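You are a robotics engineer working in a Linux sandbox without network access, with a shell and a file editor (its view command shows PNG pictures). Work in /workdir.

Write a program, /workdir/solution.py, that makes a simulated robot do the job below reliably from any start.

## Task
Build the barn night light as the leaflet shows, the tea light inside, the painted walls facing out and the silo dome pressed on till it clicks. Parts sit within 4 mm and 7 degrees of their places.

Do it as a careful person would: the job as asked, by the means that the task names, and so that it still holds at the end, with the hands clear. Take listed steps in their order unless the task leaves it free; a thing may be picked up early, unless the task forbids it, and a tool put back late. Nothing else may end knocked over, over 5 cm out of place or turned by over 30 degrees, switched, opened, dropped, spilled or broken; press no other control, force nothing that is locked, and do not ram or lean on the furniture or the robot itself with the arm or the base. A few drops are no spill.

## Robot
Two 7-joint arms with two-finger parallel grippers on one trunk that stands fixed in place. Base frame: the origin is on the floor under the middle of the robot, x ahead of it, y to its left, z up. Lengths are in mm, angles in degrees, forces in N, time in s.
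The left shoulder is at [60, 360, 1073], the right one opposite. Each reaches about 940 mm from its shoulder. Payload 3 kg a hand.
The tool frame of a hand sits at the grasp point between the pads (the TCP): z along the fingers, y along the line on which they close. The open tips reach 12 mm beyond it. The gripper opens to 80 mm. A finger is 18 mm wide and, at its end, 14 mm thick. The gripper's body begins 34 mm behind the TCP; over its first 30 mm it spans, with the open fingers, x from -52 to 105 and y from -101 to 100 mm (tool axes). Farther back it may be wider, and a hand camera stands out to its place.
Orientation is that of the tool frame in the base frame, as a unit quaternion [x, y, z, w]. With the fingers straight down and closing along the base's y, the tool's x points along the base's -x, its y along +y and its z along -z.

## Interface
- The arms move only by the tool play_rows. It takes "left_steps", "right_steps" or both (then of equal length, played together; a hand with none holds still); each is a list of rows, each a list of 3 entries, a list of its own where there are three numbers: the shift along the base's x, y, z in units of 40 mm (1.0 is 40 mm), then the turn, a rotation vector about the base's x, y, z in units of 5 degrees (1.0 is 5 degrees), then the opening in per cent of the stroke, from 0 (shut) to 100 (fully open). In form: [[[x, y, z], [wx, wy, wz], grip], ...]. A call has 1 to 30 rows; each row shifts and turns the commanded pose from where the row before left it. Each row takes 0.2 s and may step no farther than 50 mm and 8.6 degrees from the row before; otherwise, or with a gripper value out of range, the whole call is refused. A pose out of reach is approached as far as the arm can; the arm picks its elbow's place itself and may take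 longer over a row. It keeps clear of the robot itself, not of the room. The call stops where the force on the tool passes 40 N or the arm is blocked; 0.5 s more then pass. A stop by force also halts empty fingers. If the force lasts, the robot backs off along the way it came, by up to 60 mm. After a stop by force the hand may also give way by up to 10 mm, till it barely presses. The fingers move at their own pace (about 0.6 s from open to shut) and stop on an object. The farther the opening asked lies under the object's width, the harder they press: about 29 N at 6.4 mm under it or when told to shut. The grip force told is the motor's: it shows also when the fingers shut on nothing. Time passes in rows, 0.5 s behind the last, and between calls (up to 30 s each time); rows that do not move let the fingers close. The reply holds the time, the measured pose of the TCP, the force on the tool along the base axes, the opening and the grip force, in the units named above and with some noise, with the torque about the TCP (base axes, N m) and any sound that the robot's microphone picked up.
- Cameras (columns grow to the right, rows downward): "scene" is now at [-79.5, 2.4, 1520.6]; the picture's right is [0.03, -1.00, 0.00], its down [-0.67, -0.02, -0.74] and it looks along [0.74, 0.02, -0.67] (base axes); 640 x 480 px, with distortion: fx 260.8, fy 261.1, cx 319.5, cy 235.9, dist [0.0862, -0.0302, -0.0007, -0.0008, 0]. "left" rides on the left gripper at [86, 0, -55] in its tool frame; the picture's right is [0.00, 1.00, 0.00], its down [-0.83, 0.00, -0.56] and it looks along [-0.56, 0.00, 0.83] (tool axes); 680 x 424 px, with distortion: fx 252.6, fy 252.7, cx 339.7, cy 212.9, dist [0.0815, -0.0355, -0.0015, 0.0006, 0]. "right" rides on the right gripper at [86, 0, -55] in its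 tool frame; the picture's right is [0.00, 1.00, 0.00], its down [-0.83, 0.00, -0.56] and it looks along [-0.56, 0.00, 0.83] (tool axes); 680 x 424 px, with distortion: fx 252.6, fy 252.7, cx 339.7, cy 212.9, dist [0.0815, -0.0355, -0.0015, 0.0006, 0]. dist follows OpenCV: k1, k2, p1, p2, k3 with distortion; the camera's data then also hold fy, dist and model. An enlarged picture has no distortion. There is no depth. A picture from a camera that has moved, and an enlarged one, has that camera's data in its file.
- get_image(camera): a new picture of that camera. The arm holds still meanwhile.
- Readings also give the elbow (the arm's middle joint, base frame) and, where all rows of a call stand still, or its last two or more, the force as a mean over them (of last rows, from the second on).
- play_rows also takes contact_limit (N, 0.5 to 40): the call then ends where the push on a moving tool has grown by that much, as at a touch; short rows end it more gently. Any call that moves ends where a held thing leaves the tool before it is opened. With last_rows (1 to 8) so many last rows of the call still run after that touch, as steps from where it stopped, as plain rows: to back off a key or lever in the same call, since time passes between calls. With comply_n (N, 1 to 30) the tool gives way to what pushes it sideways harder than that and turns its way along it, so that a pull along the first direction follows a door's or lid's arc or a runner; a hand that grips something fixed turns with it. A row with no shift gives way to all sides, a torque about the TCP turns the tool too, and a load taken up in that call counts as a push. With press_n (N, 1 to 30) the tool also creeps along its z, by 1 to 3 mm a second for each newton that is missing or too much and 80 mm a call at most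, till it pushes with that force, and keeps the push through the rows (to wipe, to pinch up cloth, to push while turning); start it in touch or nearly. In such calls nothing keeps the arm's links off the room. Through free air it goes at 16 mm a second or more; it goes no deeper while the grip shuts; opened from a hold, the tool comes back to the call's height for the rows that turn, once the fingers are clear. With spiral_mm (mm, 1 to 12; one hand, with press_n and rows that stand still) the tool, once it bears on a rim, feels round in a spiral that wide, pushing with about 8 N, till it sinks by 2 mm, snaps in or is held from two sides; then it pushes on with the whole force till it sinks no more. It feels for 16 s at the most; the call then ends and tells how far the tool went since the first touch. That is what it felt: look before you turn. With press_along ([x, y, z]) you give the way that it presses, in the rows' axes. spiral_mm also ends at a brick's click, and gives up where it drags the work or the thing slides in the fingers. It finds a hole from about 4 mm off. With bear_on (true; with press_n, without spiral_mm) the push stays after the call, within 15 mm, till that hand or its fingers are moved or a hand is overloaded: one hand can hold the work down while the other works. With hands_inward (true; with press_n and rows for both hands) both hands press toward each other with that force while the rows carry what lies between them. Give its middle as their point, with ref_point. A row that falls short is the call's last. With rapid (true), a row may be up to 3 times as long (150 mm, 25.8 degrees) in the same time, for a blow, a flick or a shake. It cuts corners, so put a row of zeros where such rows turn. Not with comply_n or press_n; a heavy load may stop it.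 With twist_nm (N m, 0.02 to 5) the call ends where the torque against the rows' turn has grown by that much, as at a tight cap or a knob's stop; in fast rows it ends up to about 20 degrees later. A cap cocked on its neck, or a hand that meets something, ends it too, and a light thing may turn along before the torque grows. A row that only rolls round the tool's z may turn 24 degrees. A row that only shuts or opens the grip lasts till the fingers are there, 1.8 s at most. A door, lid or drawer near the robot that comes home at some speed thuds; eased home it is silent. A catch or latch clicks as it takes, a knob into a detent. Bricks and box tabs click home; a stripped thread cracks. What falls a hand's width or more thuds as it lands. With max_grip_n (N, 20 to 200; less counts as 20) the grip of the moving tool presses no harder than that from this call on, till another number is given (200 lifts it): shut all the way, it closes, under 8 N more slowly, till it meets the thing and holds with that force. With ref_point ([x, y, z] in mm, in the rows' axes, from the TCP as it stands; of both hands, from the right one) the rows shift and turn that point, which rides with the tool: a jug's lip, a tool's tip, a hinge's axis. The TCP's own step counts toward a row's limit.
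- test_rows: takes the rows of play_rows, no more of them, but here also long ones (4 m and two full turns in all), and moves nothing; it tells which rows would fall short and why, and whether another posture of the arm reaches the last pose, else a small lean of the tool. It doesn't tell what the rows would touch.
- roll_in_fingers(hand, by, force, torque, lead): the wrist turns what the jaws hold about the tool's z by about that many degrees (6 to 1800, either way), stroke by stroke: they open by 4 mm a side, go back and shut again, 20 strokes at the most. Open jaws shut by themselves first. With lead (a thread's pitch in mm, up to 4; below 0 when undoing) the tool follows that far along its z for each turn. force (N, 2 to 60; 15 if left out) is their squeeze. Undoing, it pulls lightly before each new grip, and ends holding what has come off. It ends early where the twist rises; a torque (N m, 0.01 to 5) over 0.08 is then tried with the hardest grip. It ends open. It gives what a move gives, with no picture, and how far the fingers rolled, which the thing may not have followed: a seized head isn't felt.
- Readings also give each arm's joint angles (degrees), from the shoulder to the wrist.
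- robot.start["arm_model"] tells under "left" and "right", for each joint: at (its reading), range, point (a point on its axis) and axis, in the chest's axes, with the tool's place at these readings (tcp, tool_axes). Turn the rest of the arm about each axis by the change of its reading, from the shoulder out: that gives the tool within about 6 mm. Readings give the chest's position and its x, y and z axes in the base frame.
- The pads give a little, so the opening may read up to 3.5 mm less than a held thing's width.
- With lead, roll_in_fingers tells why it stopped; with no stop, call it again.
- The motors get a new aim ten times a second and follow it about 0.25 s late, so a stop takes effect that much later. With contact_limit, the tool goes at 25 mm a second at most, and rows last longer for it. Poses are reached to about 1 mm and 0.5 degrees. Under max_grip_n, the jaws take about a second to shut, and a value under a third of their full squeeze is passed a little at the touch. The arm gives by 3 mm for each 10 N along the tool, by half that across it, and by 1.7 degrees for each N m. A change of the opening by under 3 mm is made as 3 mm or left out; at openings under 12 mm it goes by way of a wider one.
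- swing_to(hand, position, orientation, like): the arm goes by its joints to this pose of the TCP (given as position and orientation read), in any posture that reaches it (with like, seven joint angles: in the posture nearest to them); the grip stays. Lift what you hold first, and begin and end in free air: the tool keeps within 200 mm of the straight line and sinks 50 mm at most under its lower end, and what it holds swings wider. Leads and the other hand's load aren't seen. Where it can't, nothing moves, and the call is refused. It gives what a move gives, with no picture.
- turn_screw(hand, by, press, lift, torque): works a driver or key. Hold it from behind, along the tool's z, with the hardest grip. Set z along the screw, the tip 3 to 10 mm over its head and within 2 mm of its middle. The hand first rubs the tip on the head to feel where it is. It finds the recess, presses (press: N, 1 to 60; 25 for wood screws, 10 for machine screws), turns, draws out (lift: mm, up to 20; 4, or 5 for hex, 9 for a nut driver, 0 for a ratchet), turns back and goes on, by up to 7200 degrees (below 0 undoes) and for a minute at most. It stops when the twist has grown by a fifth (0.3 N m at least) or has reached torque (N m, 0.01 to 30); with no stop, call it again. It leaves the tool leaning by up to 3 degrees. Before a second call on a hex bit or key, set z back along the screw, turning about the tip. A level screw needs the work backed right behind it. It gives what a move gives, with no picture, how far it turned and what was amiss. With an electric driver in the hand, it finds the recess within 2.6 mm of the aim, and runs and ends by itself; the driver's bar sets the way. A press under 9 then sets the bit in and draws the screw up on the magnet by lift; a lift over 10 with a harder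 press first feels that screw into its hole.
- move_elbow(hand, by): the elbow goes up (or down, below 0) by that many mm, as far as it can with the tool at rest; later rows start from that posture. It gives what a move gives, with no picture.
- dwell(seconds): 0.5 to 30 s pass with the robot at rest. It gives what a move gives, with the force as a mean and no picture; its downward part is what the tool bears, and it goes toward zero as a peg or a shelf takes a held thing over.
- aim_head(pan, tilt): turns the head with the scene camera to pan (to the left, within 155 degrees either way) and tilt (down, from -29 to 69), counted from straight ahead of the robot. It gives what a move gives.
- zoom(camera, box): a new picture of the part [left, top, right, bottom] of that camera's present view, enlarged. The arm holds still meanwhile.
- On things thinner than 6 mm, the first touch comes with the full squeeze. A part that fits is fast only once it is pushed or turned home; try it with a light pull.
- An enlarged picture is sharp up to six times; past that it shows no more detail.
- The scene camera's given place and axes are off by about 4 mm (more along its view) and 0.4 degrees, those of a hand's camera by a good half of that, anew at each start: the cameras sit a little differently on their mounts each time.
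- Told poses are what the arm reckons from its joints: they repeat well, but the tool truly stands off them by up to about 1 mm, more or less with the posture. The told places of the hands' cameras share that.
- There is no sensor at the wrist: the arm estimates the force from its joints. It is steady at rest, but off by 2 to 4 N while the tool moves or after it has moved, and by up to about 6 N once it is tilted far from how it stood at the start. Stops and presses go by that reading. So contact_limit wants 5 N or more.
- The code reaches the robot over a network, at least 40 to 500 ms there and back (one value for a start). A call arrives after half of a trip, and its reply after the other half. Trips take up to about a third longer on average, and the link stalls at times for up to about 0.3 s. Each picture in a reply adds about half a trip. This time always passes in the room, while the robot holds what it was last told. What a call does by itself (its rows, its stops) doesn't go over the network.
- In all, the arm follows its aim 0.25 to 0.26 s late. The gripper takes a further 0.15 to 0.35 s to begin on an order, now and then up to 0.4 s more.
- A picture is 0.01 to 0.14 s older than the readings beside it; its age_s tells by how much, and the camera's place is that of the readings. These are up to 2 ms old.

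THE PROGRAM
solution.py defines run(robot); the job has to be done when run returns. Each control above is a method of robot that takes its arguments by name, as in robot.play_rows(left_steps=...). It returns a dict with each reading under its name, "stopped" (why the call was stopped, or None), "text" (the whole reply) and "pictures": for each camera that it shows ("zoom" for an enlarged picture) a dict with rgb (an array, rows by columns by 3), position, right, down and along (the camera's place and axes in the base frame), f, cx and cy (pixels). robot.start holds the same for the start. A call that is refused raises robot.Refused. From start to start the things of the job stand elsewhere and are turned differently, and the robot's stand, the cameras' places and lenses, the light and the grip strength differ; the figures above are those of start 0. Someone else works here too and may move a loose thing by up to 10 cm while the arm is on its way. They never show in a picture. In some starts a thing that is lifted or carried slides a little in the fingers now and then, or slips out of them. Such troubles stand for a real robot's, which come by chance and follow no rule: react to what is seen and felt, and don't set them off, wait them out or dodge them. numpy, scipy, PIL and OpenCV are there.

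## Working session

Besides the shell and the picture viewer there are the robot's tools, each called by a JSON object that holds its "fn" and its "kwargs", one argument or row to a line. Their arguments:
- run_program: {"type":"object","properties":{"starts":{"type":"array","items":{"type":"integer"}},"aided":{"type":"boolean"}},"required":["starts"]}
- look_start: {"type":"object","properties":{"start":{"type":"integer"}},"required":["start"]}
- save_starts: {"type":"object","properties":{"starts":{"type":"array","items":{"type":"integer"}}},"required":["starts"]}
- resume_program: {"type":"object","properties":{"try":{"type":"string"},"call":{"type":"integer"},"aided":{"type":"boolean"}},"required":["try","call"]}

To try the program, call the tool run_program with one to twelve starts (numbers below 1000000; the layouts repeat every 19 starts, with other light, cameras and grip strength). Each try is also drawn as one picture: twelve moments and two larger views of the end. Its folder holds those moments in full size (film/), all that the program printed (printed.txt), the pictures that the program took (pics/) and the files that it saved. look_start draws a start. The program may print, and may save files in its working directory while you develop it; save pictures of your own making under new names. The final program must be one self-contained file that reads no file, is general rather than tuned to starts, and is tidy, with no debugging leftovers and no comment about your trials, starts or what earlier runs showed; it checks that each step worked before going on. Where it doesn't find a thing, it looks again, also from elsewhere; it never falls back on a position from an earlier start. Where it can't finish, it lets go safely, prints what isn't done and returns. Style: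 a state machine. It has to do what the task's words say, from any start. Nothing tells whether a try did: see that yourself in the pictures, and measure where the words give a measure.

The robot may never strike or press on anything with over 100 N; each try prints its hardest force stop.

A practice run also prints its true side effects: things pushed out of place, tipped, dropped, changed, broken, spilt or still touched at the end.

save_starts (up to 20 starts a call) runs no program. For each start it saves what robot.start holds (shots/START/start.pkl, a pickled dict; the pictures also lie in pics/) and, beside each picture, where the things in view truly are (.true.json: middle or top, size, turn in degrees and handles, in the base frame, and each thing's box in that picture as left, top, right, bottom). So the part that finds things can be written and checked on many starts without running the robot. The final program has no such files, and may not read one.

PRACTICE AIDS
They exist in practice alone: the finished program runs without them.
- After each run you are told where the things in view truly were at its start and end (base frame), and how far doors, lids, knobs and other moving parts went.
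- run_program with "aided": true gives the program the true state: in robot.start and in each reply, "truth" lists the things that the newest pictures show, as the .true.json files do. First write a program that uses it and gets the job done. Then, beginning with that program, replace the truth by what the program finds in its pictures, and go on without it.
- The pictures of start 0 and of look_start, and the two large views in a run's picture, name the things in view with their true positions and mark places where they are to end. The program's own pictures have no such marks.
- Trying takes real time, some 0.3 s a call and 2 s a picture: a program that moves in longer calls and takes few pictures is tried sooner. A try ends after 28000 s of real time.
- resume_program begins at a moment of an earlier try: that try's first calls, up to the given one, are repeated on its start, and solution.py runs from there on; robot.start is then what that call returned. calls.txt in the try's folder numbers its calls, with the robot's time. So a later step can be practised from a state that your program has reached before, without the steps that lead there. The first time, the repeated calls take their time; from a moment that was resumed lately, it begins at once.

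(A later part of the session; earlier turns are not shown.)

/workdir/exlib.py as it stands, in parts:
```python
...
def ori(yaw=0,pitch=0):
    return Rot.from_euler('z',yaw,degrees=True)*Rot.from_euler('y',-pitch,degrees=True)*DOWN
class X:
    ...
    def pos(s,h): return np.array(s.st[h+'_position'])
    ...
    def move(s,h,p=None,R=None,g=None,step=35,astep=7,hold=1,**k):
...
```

{"fn": "run_program", "kwargs": {
  "starts": [5],
  "aided": true
}}

```text
start 5: the program ran to its end; ended at 60 s after 27 calls; force stops 0; side effects: none; picture: runs/010_start5/film.png
truly, at the start (base frame, mm): barn base board middle [844.0, 82.0, 801.0], turned -106.0 degrees; barn gable middle [809.0, 471.0, 802.0], turned -88.0 degrees; barn gable middle [813.0, 343.0, 802.0], turned -88.0 degrees; barn side wall middle [739.0, 469.0, 780.0], turned -88.0 degrees; barn side wall middle [743.0, 341.0, 780.0], turned -88.0 degrees; plywood pine middle [668.0, 503.0, 791.0], turned -88.0 degrees; plywood pine middle [674.0, 303.0, 791.0], turned -88.0 degrees; plywood sunflower middle [670.0, 435.0, 782.0], turned -88.0 degrees; plywood sunflower middle [672.0, 371.0, 782.0], turned -88.0 degrees; picket fence middle [603.0, 483.0, 772.0], turned -88.0 degrees; picket fence middle [609.0, 319.0, 772.0], turned -88.0 degrees; battery tea light middle [621.0, -29.0, 757.0], turned -118.0 degrees; barn roof middle [896.0, -212.0, 777.0], turned -95.0 degrees; cupola middle [634.0, 151.0, 754.0], turned -102.0 degrees; heart finial middle [606.0, 401.0, 768.0], turned -88.0 degrees; silo ring middle [624.0, -146.0, 755.0], turned -108.0 degrees
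truly, at the end (base frame, mm): barn base board middle [783.0, 89.0, 801.0], turned -103.0 degrees; barn gable middle [809.0, 471.0, 802.0], turned -88.0 degrees; barn gable middle [813.0, 343.0, 802.0], turned -88.0 degrees; barn side wall middle [739.0, 469.0, 780.0], turned -88.0 degrees; barn side wall middle [743.0, 341.0, 780.0], turned -88.0 degrees; plywood pine middle [668.0, 503.0, 791.0], turned -88.0 degrees; plywood pine middle [674.0, 303.0, 791.0], turned -88.0 degrees; plywood sunflower middle [670.0, 435.0, 782.0], turned -88.0 degrees; plywood sunflower middle [672.0, 371.0, 782.0], turned -88.0 degrees; picket fence middle [603.0, 483.0, 772.0], turned -88.0 degrees; picket fence middle [609.0, 319.0, 772.0], turned -88.0 degrees; battery tea light middle [621.0, -29.0, 757.0], turned -118.0 degrees; barn roof middle [896.0, -212.0, 777.0], turned -95.0 degrees; cupola middle [634.0, 151.0, 754.0], turned -102.0 degrees; heart finial middle [606.0, 401.0, 768.0], turned -88.0 degrees; silo ring middle [624.0, -146.0, 755.0], turned -108.0 degrees
30 [ 0.1  0.  -0.7] [-0.15  0.18  0.1 ]
30 [-0.1  0.2  0.1] [ 0.06 -0.25  0.02]
30 [0.  0.3 0.1] [ 0.06 -0.25  0.02]
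30 [0.1 0.3 0.1] [0.19 0.31 0.02]
20 [ 0.2 -1.  -0.4] [0.19 0.31 0.02]
20 [0.1 0.4 0.1] [-0.42 -0.21  0.02]
10 [ 0.1 -0.1  0.2] [ 0.06 -0.25  0.02]
30 [-0.2 -0.3 -0.2] [ 0.07 -0.09  0.02]
30 [-0.2 -0.3 -0.2] [ 0.07 -0.09  0.02]
30 [0.3 0.5 0.4] [0.04 0.48 0.02]
30 [ 0.3 -0.5  0.6] [ 0.16 -0.01  0.02]
20 [-0.1  0.8 -0.9] [-0.41 -0.05  0.02]
20 [-0.1 -0.4  0.3] [ 0.16 -0.01  0.02]
10 [ 0.3 -0.3 -0.1] [ 0.16 -0.01  0.02]
STOP stopped in row 21 (left hand): the force on the tool changed by as much as was asked; the commanded pose now lies on the row's line, as far along as the tool got
[876.21 109.14 775.38] [877.  109.5 772.7] [0.6, 0.7, 2.8] [3.7, 77.9, 25.8, 49.0, -36.8, 33.6, -165.7]
recess [857.8 109.9 773.9] [6.3, -0.3, 2.0] (array([842.,  82., 801.]), -106.0) [-39.2, 28.4]
recess [828.1 110.  776.7] [5.0, 0.6, 7.5] (array([832.,  84., 801.]), -105.0) [-41.4, 23.7]
recess [799.2 109.5 774. ] [9.4, -1.9, 7.6] (array([816.,  86., 801.]), -104.0) [-43.8, 18.8]
recess [796.6 124.  773.6] [2.0, -8.6, 10.6] (array([811.,  93., 801.]), -104.0) [-44.2, 17.6]
recess [769.9 138.1 773.4] [11.1, -2.5, 9.8] (array([784., 101., 801.]), -103.0) [-46.6, 13.5]
recess [767.9 114.7 773.9] [-1.9, 12.3, 13.1] (array([784.,  89., 801.]), -103.0) [-46.6, 15.5]
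```

```bash
cd /workdir; cat exlib.py > solution.py; cat >> solution.py <<'E'
def run(robot):
    x=X(robot)
    np.set_printoptions(suppress=True,precision=2)
    def tr(n,i=0):
        t=[t for t in x.st['truth'] if t['name']==n][i]; return np.array(t['centre']),t['yaw']
    def bp(u,v,z):
        c,a=tr('barn base board'); p=c+Rot.from_euler('z',a,degrees=True).apply([u,v,0]); p[2]=762+z; return p
    def az(h,p): return np.degrees(np.arctan2(p[1]-(360 if h=='left' else -360),p[0]-60))
    def rep(t,h='left'): print(t,x.pos(h),x.st[h+'_wrist_force'],tr('barn base board')[0][:2],tr('barn base board')[1],x.st['time'])
    F=Rot.from_euler('z',180,degrees=True)
    x.move('right',[500,-400,1000],ori(0,0));x.move('left',[600,300,1000],ori(-100,0),g=0)
    for tag,uv,pit,N in (('recess',(-35,20),25,12),('slot',(-35,-20),32,12),('flat',(-35,-55),25,25)):
        p=bp(*uv,0); a=tr('barn base board')[1]+90; R=ori(a,pit)*F; p=p-R.apply([-7,0,11])
        x.move('left',p+[0,0,40],R,g=0); x.move('left',p+[0,0,3],R)
        r=x.move('left',hold=6,press_n=N,press_along=[0,0,-1]); rep(tag)
        if tag=='recess': print(r['text'].split('head pan')[1])
        for d in ([-40,0,0],[0,20,0],[30,-20,0]):
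            x.move('left',x.pos('left')+d,step=4,press_n=N,press_along=[0,0,-1]); rep(tag)
        x.move('left',x.pos('left')+[0,0,40])
    x.move('left',[600,400,1000],ori(-100,0))
    p=bp(78,34,80); a=az('right',p); R=ori(a,20)
    x.move('right',p+[-20,0,70],R,g=40); x.move('right',p+[0,0,40],R); x.move('right',p,R,step=8); x.move('right',g=0,hold=4)
    x.move('right',x.pos('right')+[-40,0,0],R,step=5); rep('dowel','right')
    x.move('right',g=30,hold=3); p=bp(78,34,80);R=ori(a,0); x.move('right',p,R); x.move('right',p,R); x.move('right',g=0,hold=4);print(x.st['right_opening'],x.st['right_grasp_force']);rep('vert','right')
    for i,d in enumerate(([-30,0,0],[0,-20,0],[0,20,0])):
        x.move('right',x.pos('right')+d,ori(a+25*(i+1),0),step=4); rep('twist','right')
    x.move('right',g=40,hold=3); x.move('right',x.pos('right')+[0,0,100])
E
```

```text
(no output)
```

{"fn": "run_program", "kwargs": {
  "starts": [8],
  "aided": true
}}

```text
start 8: the program ran to its end; ended at 79 s after 38 calls; force stops 1, the hardest at 43 N; side effects: none; picture: runs/011_start8/film.png
truly, at the start (base frame, mm): barn base board middle [775.0, 13.0, 801.0], turned -90.0 degrees; barn gable middle [904.0, 429.0, 802.0], turned -98.0 degrees; barn gable middle [887.0, 302.0, 802.0], turned -98.0 degrees; barn side wall middle [835.0, 438.0, 780.0], turned -98.0 degrees; barn side wall middle [818.0, 311.0, 780.0], turned -98.0 degrees; plywood pine middle [770.0, 483.0, 791.0], turned -98.0 degrees; plywood pine middle [744.0, 285.0, 791.0], turned -98.0 degrees; plywood sunflower middle [761.0, 415.0, 782.0], turned -98.0 degrees; plywood sunflower middle [753.0, 352.0, 782.0], turned -98.0 degrees; picket fence middle [703.0, 473.0, 772.0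], turned -98.0 degrees; picket fence middle [682.0, 311.0, 772.0], turned -98.0 degrees; battery tea light middle [597.0, 17.0, 757.0], turned -110.0 degrees; barn roof middle [894.0, -254.0, 777.0], turned -65.0 degrees; cupola middle [641.0, 139.0, 754.0], turned -100.0 degrees; heart finial middle [693.0, 392.0, 768.0], turned -98.0 degrees; silo ring middle [615.0, -130.0, 755.0], turned -79.0 degrees
truly, at the end (base frame, mm): barn base board middle [836.0, 60.0, 801.0], turned -65.0 degrees; barn gable middle [904.0, 429.0, 802.0], turned -98.0 degrees; barn gable middle [887.0, 302.0, 802.0], turned -98.0 degrees; barn side wall middle [835.0, 438.0, 780.0], turned -98.0 degrees; barn side wall middle [818.0, 311.0, 780.0], turned -98.0 degrees; plywood pine middle [770.0, 483.0, 791.0], turned -98.0 degrees; plywood pine middle [744.0, 285.0, 791.0], turned -98.0 degrees; plywood sunflower middle [761.0, 415.0, 782.0], turned -98.0 degrees; plywood sunflower middle [753.0, 352.0, 782.0], turned -98.0 degrees; picket fence middle [703.0, 473.0, 772.0], turned -98.0 degrees; picket fence middle [682.0, 311.0, 772.0], turned -98.0 degrees; battery tea light middle [597.0, 17.0, 757.0], turned -110.0 degrees; barn roof middle [894.0, -254.0, 777.0], turned -65.0 degrees; cupola middle [641.0, 139.0, 754.0], turned -100.0 degrees; heart finial middle [693.0, 392.0, 768.0], turned -98.0 degrees; silo ring middle [615.0, -130.0, 755.0], turned -79.0 degrees
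recess [797.2  48.  777. ] [-3.0, 3.3, 11.1] [867.  24.] -84.0 13.3
, tilt: [6.6, 45.8]
recess [761.1  46.7 777.2] [8.5, -1.9, 9.4] [852.  29.] -78.0 16.3
recess [758.7  65.2 777. ] [0.5, -3.0, 12.8] [852.  39.] -80.0 18.3
recess [786.2  50.9 776.8] [-11.7, 9.5, 12.3] [882.  39.] -72.0 21.4
slot [852.6  65.1 775. ] [-6.5, 2.7, 12.1] [882.  39.] -72.0 28.1
slot [818.   66.7 773.9] [10.6, 1.3, 13.0] [853.  38.] -70.0 31.2
slot [813.2  80.2 773.6] [0.2, -6.9, 13.1] [849.  48.] -71.0 33.2
slot [842.6  64.8 777.4] [-4.6, 0.5, 10.7] [864.  44.] -73.0 36.2
flat [804.8  61.  777.1] [-9.1, 4.3, 24.4] [864.  44.] -73.0 42.8
flat [768.5  55.5 777.1] [6.4, -4.3, 26.1] [836.  48.] -64.0 45.8
flat [766.3  73.  777.1] [3.2, -8.2, 23.8] [835.  61.] -66.0 47.9
STOP stopped in row 4 (left hand): the force on the tool passed its limit at 43 N (the readings are from after the stop); the commanded pose is now the measured one
flat [768.8  72.4 777.3] [-4.1, 4.1, 6.8] [836.  61.] -65.0 49.5
dowel [820.  -17.7 913.4] [-0.3, -0.5, 0.6] [836.  60.] -65.0 65.8
0.0 30.8
vert [841.7 -11.9 893.3] [-1.3, 1.7, -1.2] [836.  60.] -65.0 72.7
twist [836.5 -12.7 893.2] [-0.1, 0.9, -1.6] [836.  60.] -65.0 74.0
twist [835.  -15.2 893.4] [0.6, 0.6, 0.0] [836.  60.] -65.0 75.0
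twist [833.  -14.9 893.3] [-0.4, 0.5, -1.0] [836.  60.] -65.0 76.0
```

View /workdir/runs/011_start8/film.png

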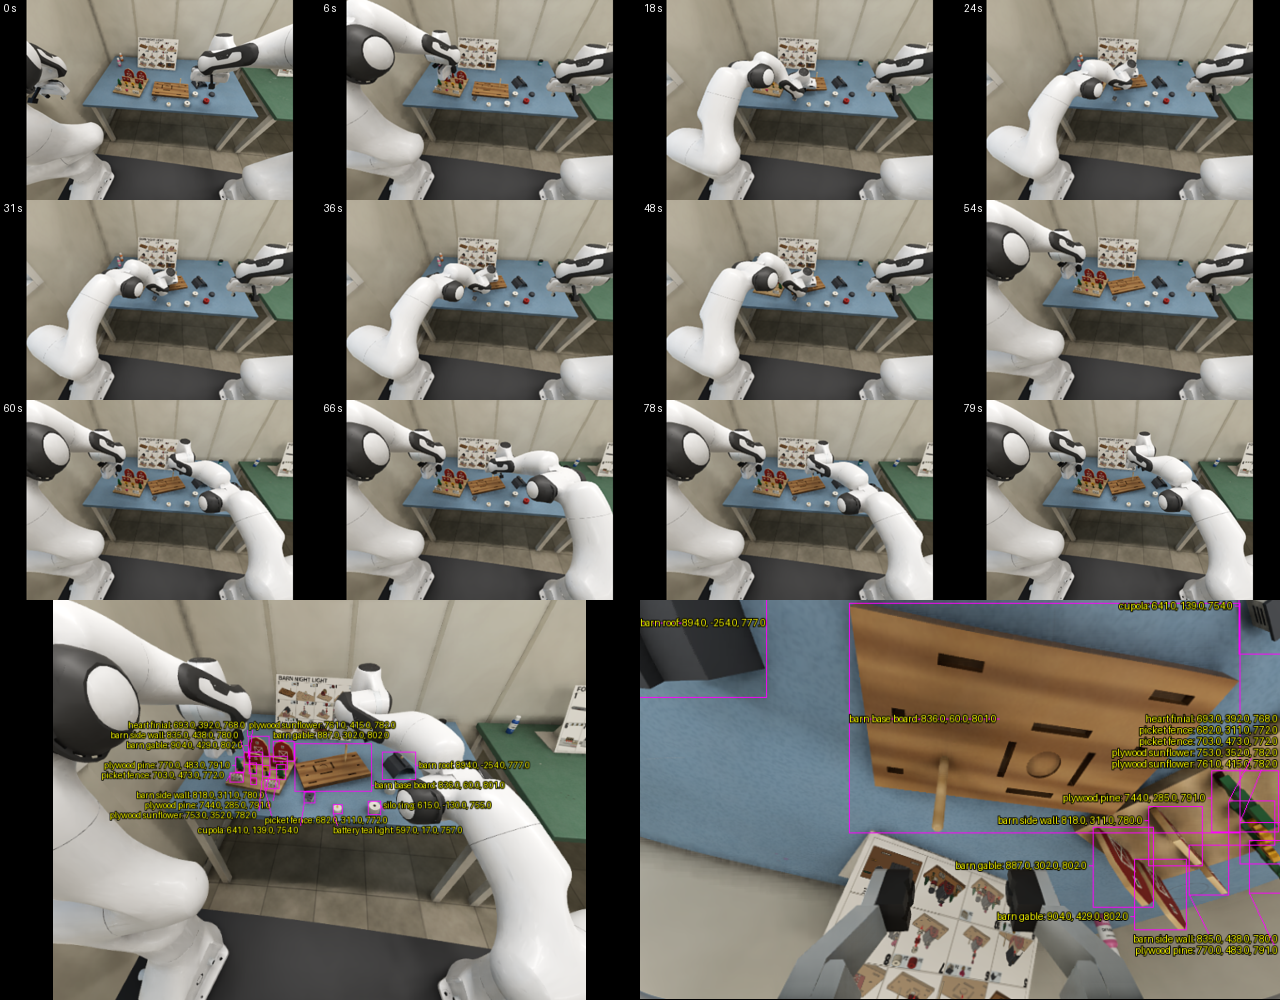

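```bash
cd /workdir; head -8 runs/011_start8/calls.txt; ls runs/011_start8/film
```

```text
1 2.1 s play_rows
2 6.2 s play_rows
3 9.6 s play_rows
4 11.0 s play_rows
5 13.3 s play_rows
6 16.3 s play_rows
7 18.3 s play_rows
8 21.4 s play_rows
00_0s.png
01_6s.png
02_18s.png
03_24s.png
04_31s.png
05_36s.png
06_48s.png
07_54s.png
08_60s.png
09_66s.png
10_78s.png
11_79s.png
```

```bash
cd /workdir; cat exlib.py > solution.py; cat >> solution.py <<'E'
def run(robot):
    x=X(robot)
    np.set_printoptions(suppress=True,precision=1)
    def tr(n='barn base board',i=0):
        t=[t for t in x.st['truth'] if t['name']==n][i]; return np.array(t['centre']),t['yaw']
    def bp(u,v,z):
        c,a=tr(); p=c+Rot.from_euler('z',a,degrees=True).apply([u,v,0]); p[2]=762+z; return p
    def rep(t,h='left'):
        c,a=tr();uv=Rot.from_euler('z',-a,degrees=True).apply(x.pos(h)-c)[:2]
        print(t,x.pos(h),x.st[h+'_wrist_force'],c[:2],a,uv)
    F=Rot.from_euler('z',180,degrees=True)
    x.move('right',[500,-400,1000],ori(0,0));x.move('left',[600,300,1000],ori(-100,0),g=80)
    for dz in (260,200,150,100,60):
        p=bp(-35,-45,0); a=tr()[1]+90; R=ori(a,25)*F; p=p-R.apply([-7,0,11])
        x.move('left',p+[-dz/3,0,dz],R); rep('app')
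    x.move('left',p+[0,0,3],R)
    k=dict(press_n=22,press_along=[0,0,-1])
    r=x.move('left',hold=6,**k); rep('press')
    for d,w in [([-15,0,0],0)]*4+[([-15,0,0],-4)]*2+[([0,-15,0],0)]*2+[([0,0,0],5)]*2+[([15,0,0],0)]*2:
        a+=w
        x.move('left',x.pos('left')+d,ori(a,25)*F,step=3,astep=1,**k); rep('%s %d'%(d[:2],w))
    x.move('left',x.pos('left')+[0,0,40])
E
```

```text
(no output)
```

{"fn": "run_program", "kwargs": {
  "starts": [8,4],
  "aided": true
}}

```text
start 8: the program ran to its end; ended at 45 s after 22 calls; force stops 3, the hardest at 79 N; side effects: none; picture: runs/012_start8/film.png
truly, at the start (base frame, mm): barn base board middle [775.0, 13.0, 801.0], turned -90.0 degrees; barn gable middle [904.0, 429.0, 802.0], turned -98.0 degrees; barn gable middle [887.0, 302.0, 802.0], turned -98.0 degrees; barn side wall middle [835.0, 438.0, 780.0], turned -98.0 degrees; barn side wall middle [818.0, 311.0, 780.0], turned -98.0 degrees; plywood pine middle [770.0, 483.0, 791.0], turned -98.0 degrees; plywood pine middle [744.0, 285.0, 791.0], turned -98.0 degrees; plywood sunflower middle [761.0, 415.0, 782.0], turned -98.0 degrees; plywood sunflower middle [753.0, 352.0, 782.0], turned -98.0 degrees; picket fence middle [703.0, 473.0, 772.0], turned -98.0 degrees; picket fence middle [682.0, 311.0, 772.0], turned -98.0 degrees; battery tea light middle [597.0, 17.0, 757.0], turned -110.0 degrees; barn roof middle [894.0, -254.0, 777.0], turned -65.0 degrees; cupola middle [641.0, 139.0, 754.0], turned -100.0 degrees; heart finial middle [693.0, 392.0, 768.0], turned -98.0 degrees; silo ring middle [615.0, -130.0, 755.0], turned -79.0 degrees
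truly, at the end (base frame, mm): barn base board middle [772.0, 14.0, 801.0], turned -90.0 degrees; barn gable middle [904.0, 429.0, 802.0], turned -98.0 degrees; barn gable middle [887.0, 302.0, 802.0], turned -98.0 degrees; barn side wall middle [835.0, 438.0, 780.0], turned -98.0 degrees; plywood pine middle [770.0, 483.0, 791.0], turned -98.0 degrees; plywood pine middle [744.0, 285.0, 791.0], turned -98.0 degrees; plywood sunflower middle [753.0, 352.0, 782.0], turned -98.0 degrees; picket fence middle [703.0, 473.0, 772.0], turned -98.0 degrees; picket fence middle [682.0, 311.0, 772.0], turned -98.0 degrees; battery tea light middle [597.0, 17.0, 757.0], turned -110.0 degrees; barn roof middle [894.0, -254.0, 777.0], turned -65.0 degrees; cupola middle [641.0, 139.0, 754.0], turned -100.0 degrees; heart finial middle [693.0, 392.0, 768.0], turned -98.0 degrees; silo ring middle [615.0, -130.0, 755.0], turned -79.0 degrees; silo ring middle [666.0, -286.0, 755.0], turned -104.0 degrees; silo ring middle [736.0, -202.0, 755.0], turned -112.0 degrees
app [ 645.1   47.7 1035.3] [-1.5, 1.3, 0.2] [775.  13.] -90.0 [ -34.7 -129.9]
app [664.5  48.6 975.1] [-1.2, 0.7, -0.7] [775.  13.] -90.0 [ -35.6 -110.5]
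app [682.7  48.3 924.8] [0.2, 0.6, 0.2] [775.  13.] -90.0 [-35.3 -92.3]
app [698.   47.  875.1] [-1.4, 0.9, -0.3] [775.  13.] -90.0 [-34. -77.]
app [711.3  48.1 834.6] [-0.1, 1.4, -0.5] [775.  13.] -90.0 [-35.1 -63.7]
press [732.9  47.8 777. ] [-7.3, 4.3, 21.7] [775.  13.] -90.0 [-34.8 -42.1]
[-15, 0] 0 [722.6  48.3 777.1] [5.2, 2.6, 21.4] [774.  13.] -90.0 [-35.3 -51.4]
[-15, 0] 0 [707.9  47.9 777. ] [7.7, 1.8, 21.6] [773.  13.] -90.0 [-34.9 -65.1]
[-15, 0] 0 [693.3  48.3 777. ] [8.6, 2.3, 26.2] [772.  13.] -90.0 [-35.3 -78.7]
[-15, 0] 0 [673.9  47.8 771.2] [-0.6, 1.9, 18.5] [772.  14.] -90.0 [-33.8 -98.1]
[-15, 0] -4 [659.8  48.4 755. ] [1.5, 3.9, 18.9] [772.  14.] -90.0 [ -34.4 -112.2]
[-15, 0] -4 [650.8  48.8 755.2] [17.1, 0.1, 22.7] [772.  14.] -90.0 [ -34.8 -121.2]
STOP stopped in row 6 (left hand): the force on the tool passed its limit at 41 N (the readings are from after the stop); the commanded pose is now the measured one
[0, -15] 0 [649.1  42.7 755.2] [-0.6, 1.3, 0.9] [772.  14.] -90.0 [ -28.7 -122.9]
[0, -15] 0 [647.2  27.  755.1] [-11.0, 6.9, 20.4] [772.  14.] -90.0 [ -13.  -124.8]
[0, 0] 5 [648.3  24.1 755.1] [-6.7, 1.5, 22.6] [772.  14.] -90.0 [ -10.1 -123.7]
[0, 0] 5 [649.7  24.  755.1] [-2.8, 1.3, 23.5] [772.  14.] -90.0 [ -10.  -122.3]
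STOP stopped in row 5 (left hand): the force on the tool passed its limit at 79 N (the readings are from after the stop); the commanded pose is now the measured one
[15, 0] 0 [653.5  23.3 755.1] [0.7, 1.1, 1.8] [772.  14.] -90.0 [  -9.3 -118.5]
STOP stopped in row 4 (left hand): the force on the tool passed its limit at 46 N (the readings are from after the stop); the commanded pose is now the measured one
[15, 0] 0 [654.5  18.9 755.1] [-0.7, 1.6, 2.1] [772.  14.] -90.0 [  -4.9 -117.5]

start 4: the program ran to its end; ended at 40 s after 22 calls; force stops 2, the hardest at 44 N; side effects: none; picture: runs/012_start4/film.png
truly, at the start (base frame, mm): barn base board middle [823.0, 68.0, 801.0], turned -66.0 degrees; barn gable middle [908.0, 464.0, 802.0], turned -94.0 degrees; barn gable middle [899.0, 337.0, 802.0], turned -94.0 degrees; barn side wall middle [838.0, 469.0, 780.0], turned -94.0 degrees; barn side wall middle [830.0, 341.0, 780.0], turned -94.0 degrees; plywood pine middle [770.0, 509.0, 791.0], turned -94.0 degrees; plywood pine middle [757.0, 310.0, 791.0], turned -94.0 degrees; plywood sunflower middle [766.0, 442.0, 782.0], turned -94.0 degrees; plywood sunflower middle [762.0, 378.0, 782.0], turned -94.0 degrees; picket fence middle [704.0, 496.0, 772.0], turned -94.0 degrees; picket fence middle [694.0, 332.0, 772.0], turned -94.0 degrees; battery tea light middle [585.0, 25.0, 757.0], turned -89.0 degrees; barn roof middle [846.0, -227.0, 777.0], turned -82.0 degrees; cupola middle [610.0, 215.0, 754.0], turned -95.0 degrees; heart finial middle [699.0, 414.0, 768.0], turned -94.0 degrees; silo ring middle [630.0, -194.0, 755.0], turned -80.0 degrees
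truly, at the end (base frame, mm): barn base board middle [821.0, 67.0, 801.0], turned -66.0 degrees; barn gable middle [908.0, 464.0, 802.0], turned -94.0 degrees; barn gable middle [899.0, 337.0, 802.0], turned -94.0 degrees; barn side wall middle [838.0, 469.0, 780.0], turned -94.0 degrees; barn side wall middle [830.0, 341.0, 780.0], turned -94.0 degrees; plywood pine middle [770.0, 509.0, 791.0], turned -94.0 degrees; plywood pine middle [757.0, 310.0, 791.0], turned -94.0 degrees; plywood sunflower middle [766.0, 442.0, 782.0], turned -94.0 degrees; plywood sunflower middle [762.0, 378.0, 782.0], turned -94.0 degrees; picket fence middle [704.0, 496.0, 772.0], turned -94.0 degrees; picket fence middle [694.0, 332.0, 772.0], turned -94.0 degrees; battery tea light middle [585.0, 25.0, 757.0], turned -89.0 degrees; barn roof middle [846.0, -227.0, 777.0], turned -82.0 degrees; cupola middle [610.0, 215.0, 754.0], turned -95.0 degrees; heart finial middle [699.0, 414.0, 768.0], turned -94.0 degrees; silo ring middle [630.0, -194.0, 755.0], turned -80.0 degrees
app [ 682.6   82.2 1035.8] [1.2, 0.5, 0.6] [823.  68.] -66.0 [ -70.1 -122.5]
app [702.6  82.5 974.4] [1.5, 1.3, 1.5] [823.  68.] -66.0 [ -62.2 -104.1]
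app [718.5  82.3 925. ] [1.5, 1.5, 0.3] [823.  68.] -66.0 [-55.6 -89.6]
app [736.7  82.4 875. ] [-0.1, 0.6, 1.4] [823.  68.] -66.0 [-48.3 -73. ]
app [748.5  81.9 835.1] [1.5, 1.1, 1.0] [823.  68.] -66.0 [-43.  -62.4]
press [770.4  81.2 777.1] [-2.4, 2.2, 23.0] [823.  68.] -66.0 [-33.5 -42.7]
[-15, 0] 0 [760.5  81.3 777. ] [10.1, 1.7, 22.4] [823.  68.] -66.0 [-37.6 -51.7]
[-15, 0] 0 [744.9  81.9 777. ] [8.6, 2.2, 22.8] [822.  67.] -66.0 [-45.  -64.4]
[-15, 0] 0 [730.1  82.3 777.1] [8.0, 2.6, 22.6] [821.  67.] -66.0 [-50.9 -76.8]
[-15, 0] 0 [710.9  80.3 772.6] [1.2, 2.1, 16.9] [821.  67.] -66.0 [-56.9 -95.2]
[-15, 0] -4 [694.3  83.  755.6] [3.0, -0.5, 1.0] [821.  67.] -66.0 [ -66.2 -109.2]
[-15, 0] -4 [688.1  82.3 755. ] [17.0, 2.6, 21.6] [821.  67.] -66.0 [ -68.  -115.2]
[0, -15] 0 [686.9  74.  754.9] [9.8, 13.7, 22.3] [821.  67.] -66.0 [ -60.9 -119.7]
[0, -15] 0 [685.2  59.8 754.9] [5.6, 13.9, 22.0] [821.  67.] -66.0 [ -48.7 -127. ]
[0, 0] 5 [684.8  54.8 754.9] [8.1, 8.2, 22.1] [821.  67.] -66.0 [ -44.3 -129.4]
[0, 0] 5 [684.9  53.3 754.9] [6.6, 5.3, 21.6] [821.  67.] -66.0 [ -42.8 -129.9]
STOP stopped in row 6 (left hand): the force on the tool passed its limit at 44 N (the readings are from after the stop); the commanded pose is now the measured one
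[15, 0] 0 [688.4  48.4 755.1] [0.9, -0.5, 3.6] [821.  67.] -66.0 [ -36.9 -128.7]
STOP stopped in row 5 (left hand): the force on the tool passed its limit at 40 N (the readings are from after the stop); the commanded pose is now the measured one
[15, 0] 0 [693.2  43.1 755. ] [1.8, 0.3, 1.4] [821.  67.] -66.0 [ -30.1 -126.5]
```

```bash
cd /workdir && ls -la && cat exlib.py && cat dev.py
```

```text
total 5188
drwxr-xr-x  7 agent agent    4096 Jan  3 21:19 .
drwxr-xr-x 22 root  root     4096 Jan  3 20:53 ..
-rw-r--r--  1 agent agent    2966 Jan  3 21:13 ba.py
drwxr-xr-x  2 agent agent    4096 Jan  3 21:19 data
-rw-r--r--  1 agent agent    2112 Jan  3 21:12 dev.py
-rw-r--r--  1 agent agent    2277 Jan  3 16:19 exlib.py
-rw-r--r--  1 agent agent    2221 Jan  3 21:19 lay.py
-rw-r--r--  1 agent agent 1882938 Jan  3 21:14 m.png
-rw-r--r--  1 agent agent 1688533 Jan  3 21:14 m1.png
-rw-r--r--  1 agent agent 1676004 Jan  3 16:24 m2.png
-rw-r--r--  1 agent agent     601 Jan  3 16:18 mont.py
drwxr-xr-x  2 agent agent    4096 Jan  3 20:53 pics
drwxr-xr-x 14 agent agent    4096 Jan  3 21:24 runs
drwxr-xr-x 21 agent agent    4096 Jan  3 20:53 shots
-rw-r--r--  1 agent agent    3441 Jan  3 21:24 solution.py
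drwxr-xr-x  3 agent agent    4096 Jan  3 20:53 start0
import numpy as np, cv2
from scipy.spatial.transform import Rotation as Rot
DOWN=Rot.from_quat([0,1,0,0])
def ori(yaw=0,pitch=0):
    return Rot.from_euler('z',yaw,degrees=True)*Rot.from_euler('y',-pitch,degrees=True)*DOWN
class X:
    def __init__(s,robot):
        s.r=robot; s.st=dict(robot.start); s.grip={h:s.st[h+'_opening']/0.8 for h in('left','right')}
        for h in s.grip: s.grip[h]=min(100,max(0,s.grip[h]))
    def call(s,name,**k):
        r=getattr(s.r,name)(**k); s.st.update(r); return r
    def pos(s,h): return np.array(s.st[h+'_position'])
    def rot(s,h): return Rot.from_quat(s.st[h+'_orientation'])
    def move(s,h,p=None,R=None,g=None,step=35,astep=7,hold=1,**k):
        p0,R0=s.pos(h),s.rot(h)
        d=np.zeros(3) if p is None else np.array(p,float)-p0
        w=np.zeros(3) if R is None else (R*R0.inv()).as_rotvec(degrees=True)
        if g is not None: s.grip[h]=g/0.8
        n=int(max(1,np.ceil(np.linalg.norm(d)/step),np.ceil(np.linalg.norm(w)/astep)))
        rows=[[list(d/n/40),list(w/n/5),s.grip[h]]]*n+[[[0,0,0],[0,0,0],s.grip[h]]]*hold
        for i in range(0,len(rows),30):
            r=s.call('play_rows',**{h+'_steps':rows[i:i+30]},**k)
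            if r['stopped']: print('STOP',r['stopped']); break
        return r
    def show(s,h,tag=''):
        print(tag,h,s.st['time'],s.pos(h),np.round((s.rot(h)*DOWN.inv()).as_euler('xyz',degrees=True),2),'F',s.st[h+'_wrist_force'],'T',s.st[h+'_torque'],'o',s.st[h+'_opening'],s.st[h+'_grasp_force'])
    def zoom(s,cam,c,w):
        W,H=(640,480) if cam=='scene' else (680,424)
        h=w*H/W
        x=min(max(c[0]-w/2,0),W-w);y=min(max(c[1]-h/2,0),H-h)
        return s.call('zoom',camera=cam,box=[int(x),int(y),int(x+w),int(y+h)])['pictures']['zoom']
    def cam(s,h):
        R=s.rot(h);return dict(position=s.pos(h)+R.apply([86,0,-55]),right=R.apply([0,1,0]),down=R.apply([-.827,0,-.5623]),along=R.apply([-.5623,0,.827]))
    def look(s,h,P,span):
        c=s.cam(h);d=np.array(P,float)-c['position'];z=d@c['along']
        return s.zoom(h,(340+252.6*(d@c['right'])/z,213+252.6*(d@c['down'])/z),min(680,span*252.6/z))
    def aim(s,h,P,dist,yaw=0,pitch=0):
        R=ori(yaw,pitch); al=R.apply([-.5623,0,.827])
        return s.move(h,np.array(P)-al*dist-R.apply([86,0,-55]),R)
import json,numpy as np,cv2
def load(path):
    p=json.load(open(path+'.json'))
    p={k:(np.array(v,float) if isinstance(v,list) else v) for k,v in p.items()}
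    p['rgb']=cv2.imread(path+'.png')[:,:,::-1].copy()
    return p
def ray(p,u,v):
    d=p['along']+p['right']*(u-p['cx'])/p['f']+p['down']*(v-p['cy'])/p.get('fy',p['f'])
    return d/np.linalg.norm(d)
def onz(p,u,v,z):
    d=ray(p,u,v); return p['position']+d*(z-p['position'][2])/d[2]
def proj(p,P):
    d=np.asarray(P,float)-p['position']; z=d@p['along']
    return np.stack([p['cx']+p['f']*(d@p['right'])/z,p['cy']+p.get('fy',p['f'])*(d@p['down'])/z],-1)
def tri(obs):
    A=np.zeros((3,3));b=np.zeros(3)
    for p,u,v in obs:
        d=ray(p,u,v);M=np.eye(3)-np.outer(d,d);A+=M;b+=M@p['position']
    return np.linalg.solve(A,b)
import pickle
def loadm(f='data/meas.pkl'):
    D=pickle.load(open(f,'rb'))
    for p in D.values(): p['rgb']=cv2.imdecode(p['rgb'],1)
    return D
def show(ims,cols=2,w=None,out='m.png'):
    from mont import mont
    mont([np.ascontiguousarray((i['rgb'] if isinstance(i,dict) else i)[:,:,::-1]) for i in ims],out,cols,w)
def rect(p,O,U,V,ur,vr,s=5,grid=10):
    us=np.arange(ur[0],ur[1],1/s);vs=np.arange(vr[1],vr[0],-1/s)
    P=np.array(O,float)+us[None,:,None]*np.array(U,float)+vs[:,None,None]*np.array(V,float)
    m=proj(p,P).astype(np.float32)
    im=cv2.remap(p['rgb'],m[...,0],m[...,1],cv2.INTER_CUBIC)
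    if grid:
        o=im.copy()
        for u in np.arange(np.ceil(ur[0]/grid)*grid,ur[1],grid):
            X=int(round((u-ur[0])*s));cv2.line(o,(X,0),(X,im.shape[0]),(0,255,255) if u else (255,0,0),1)
        for v in np.arange(np.ceil(vr[0]/grid)*grid,vr[1],grid):
            Y=int(round((vr[1]-v)*s));cv2.line(o,(0,Y),(im.shape[1],Y),(0,255,255) if v else (255,0,0),1)
        im=cv2.addWeighted(im,.7,o,.3,0)
        for u in np.arange(np.ceil(ur[0]/grid/2)*grid*2,ur[1],grid*2): cv2.putText(im,'%g'%u,(int((u-ur[0])*s)+1,10),0,.35,(255,255,0),1)
        for v in np.arange(np.ceil(vr[0]/grid/2)*grid*2,vr[1],grid*2): cv2.putText(im,'%g'%v,(0,int((vr[1]-v)*s)-1),0,.35,(255,255,0),1)
    return im
```

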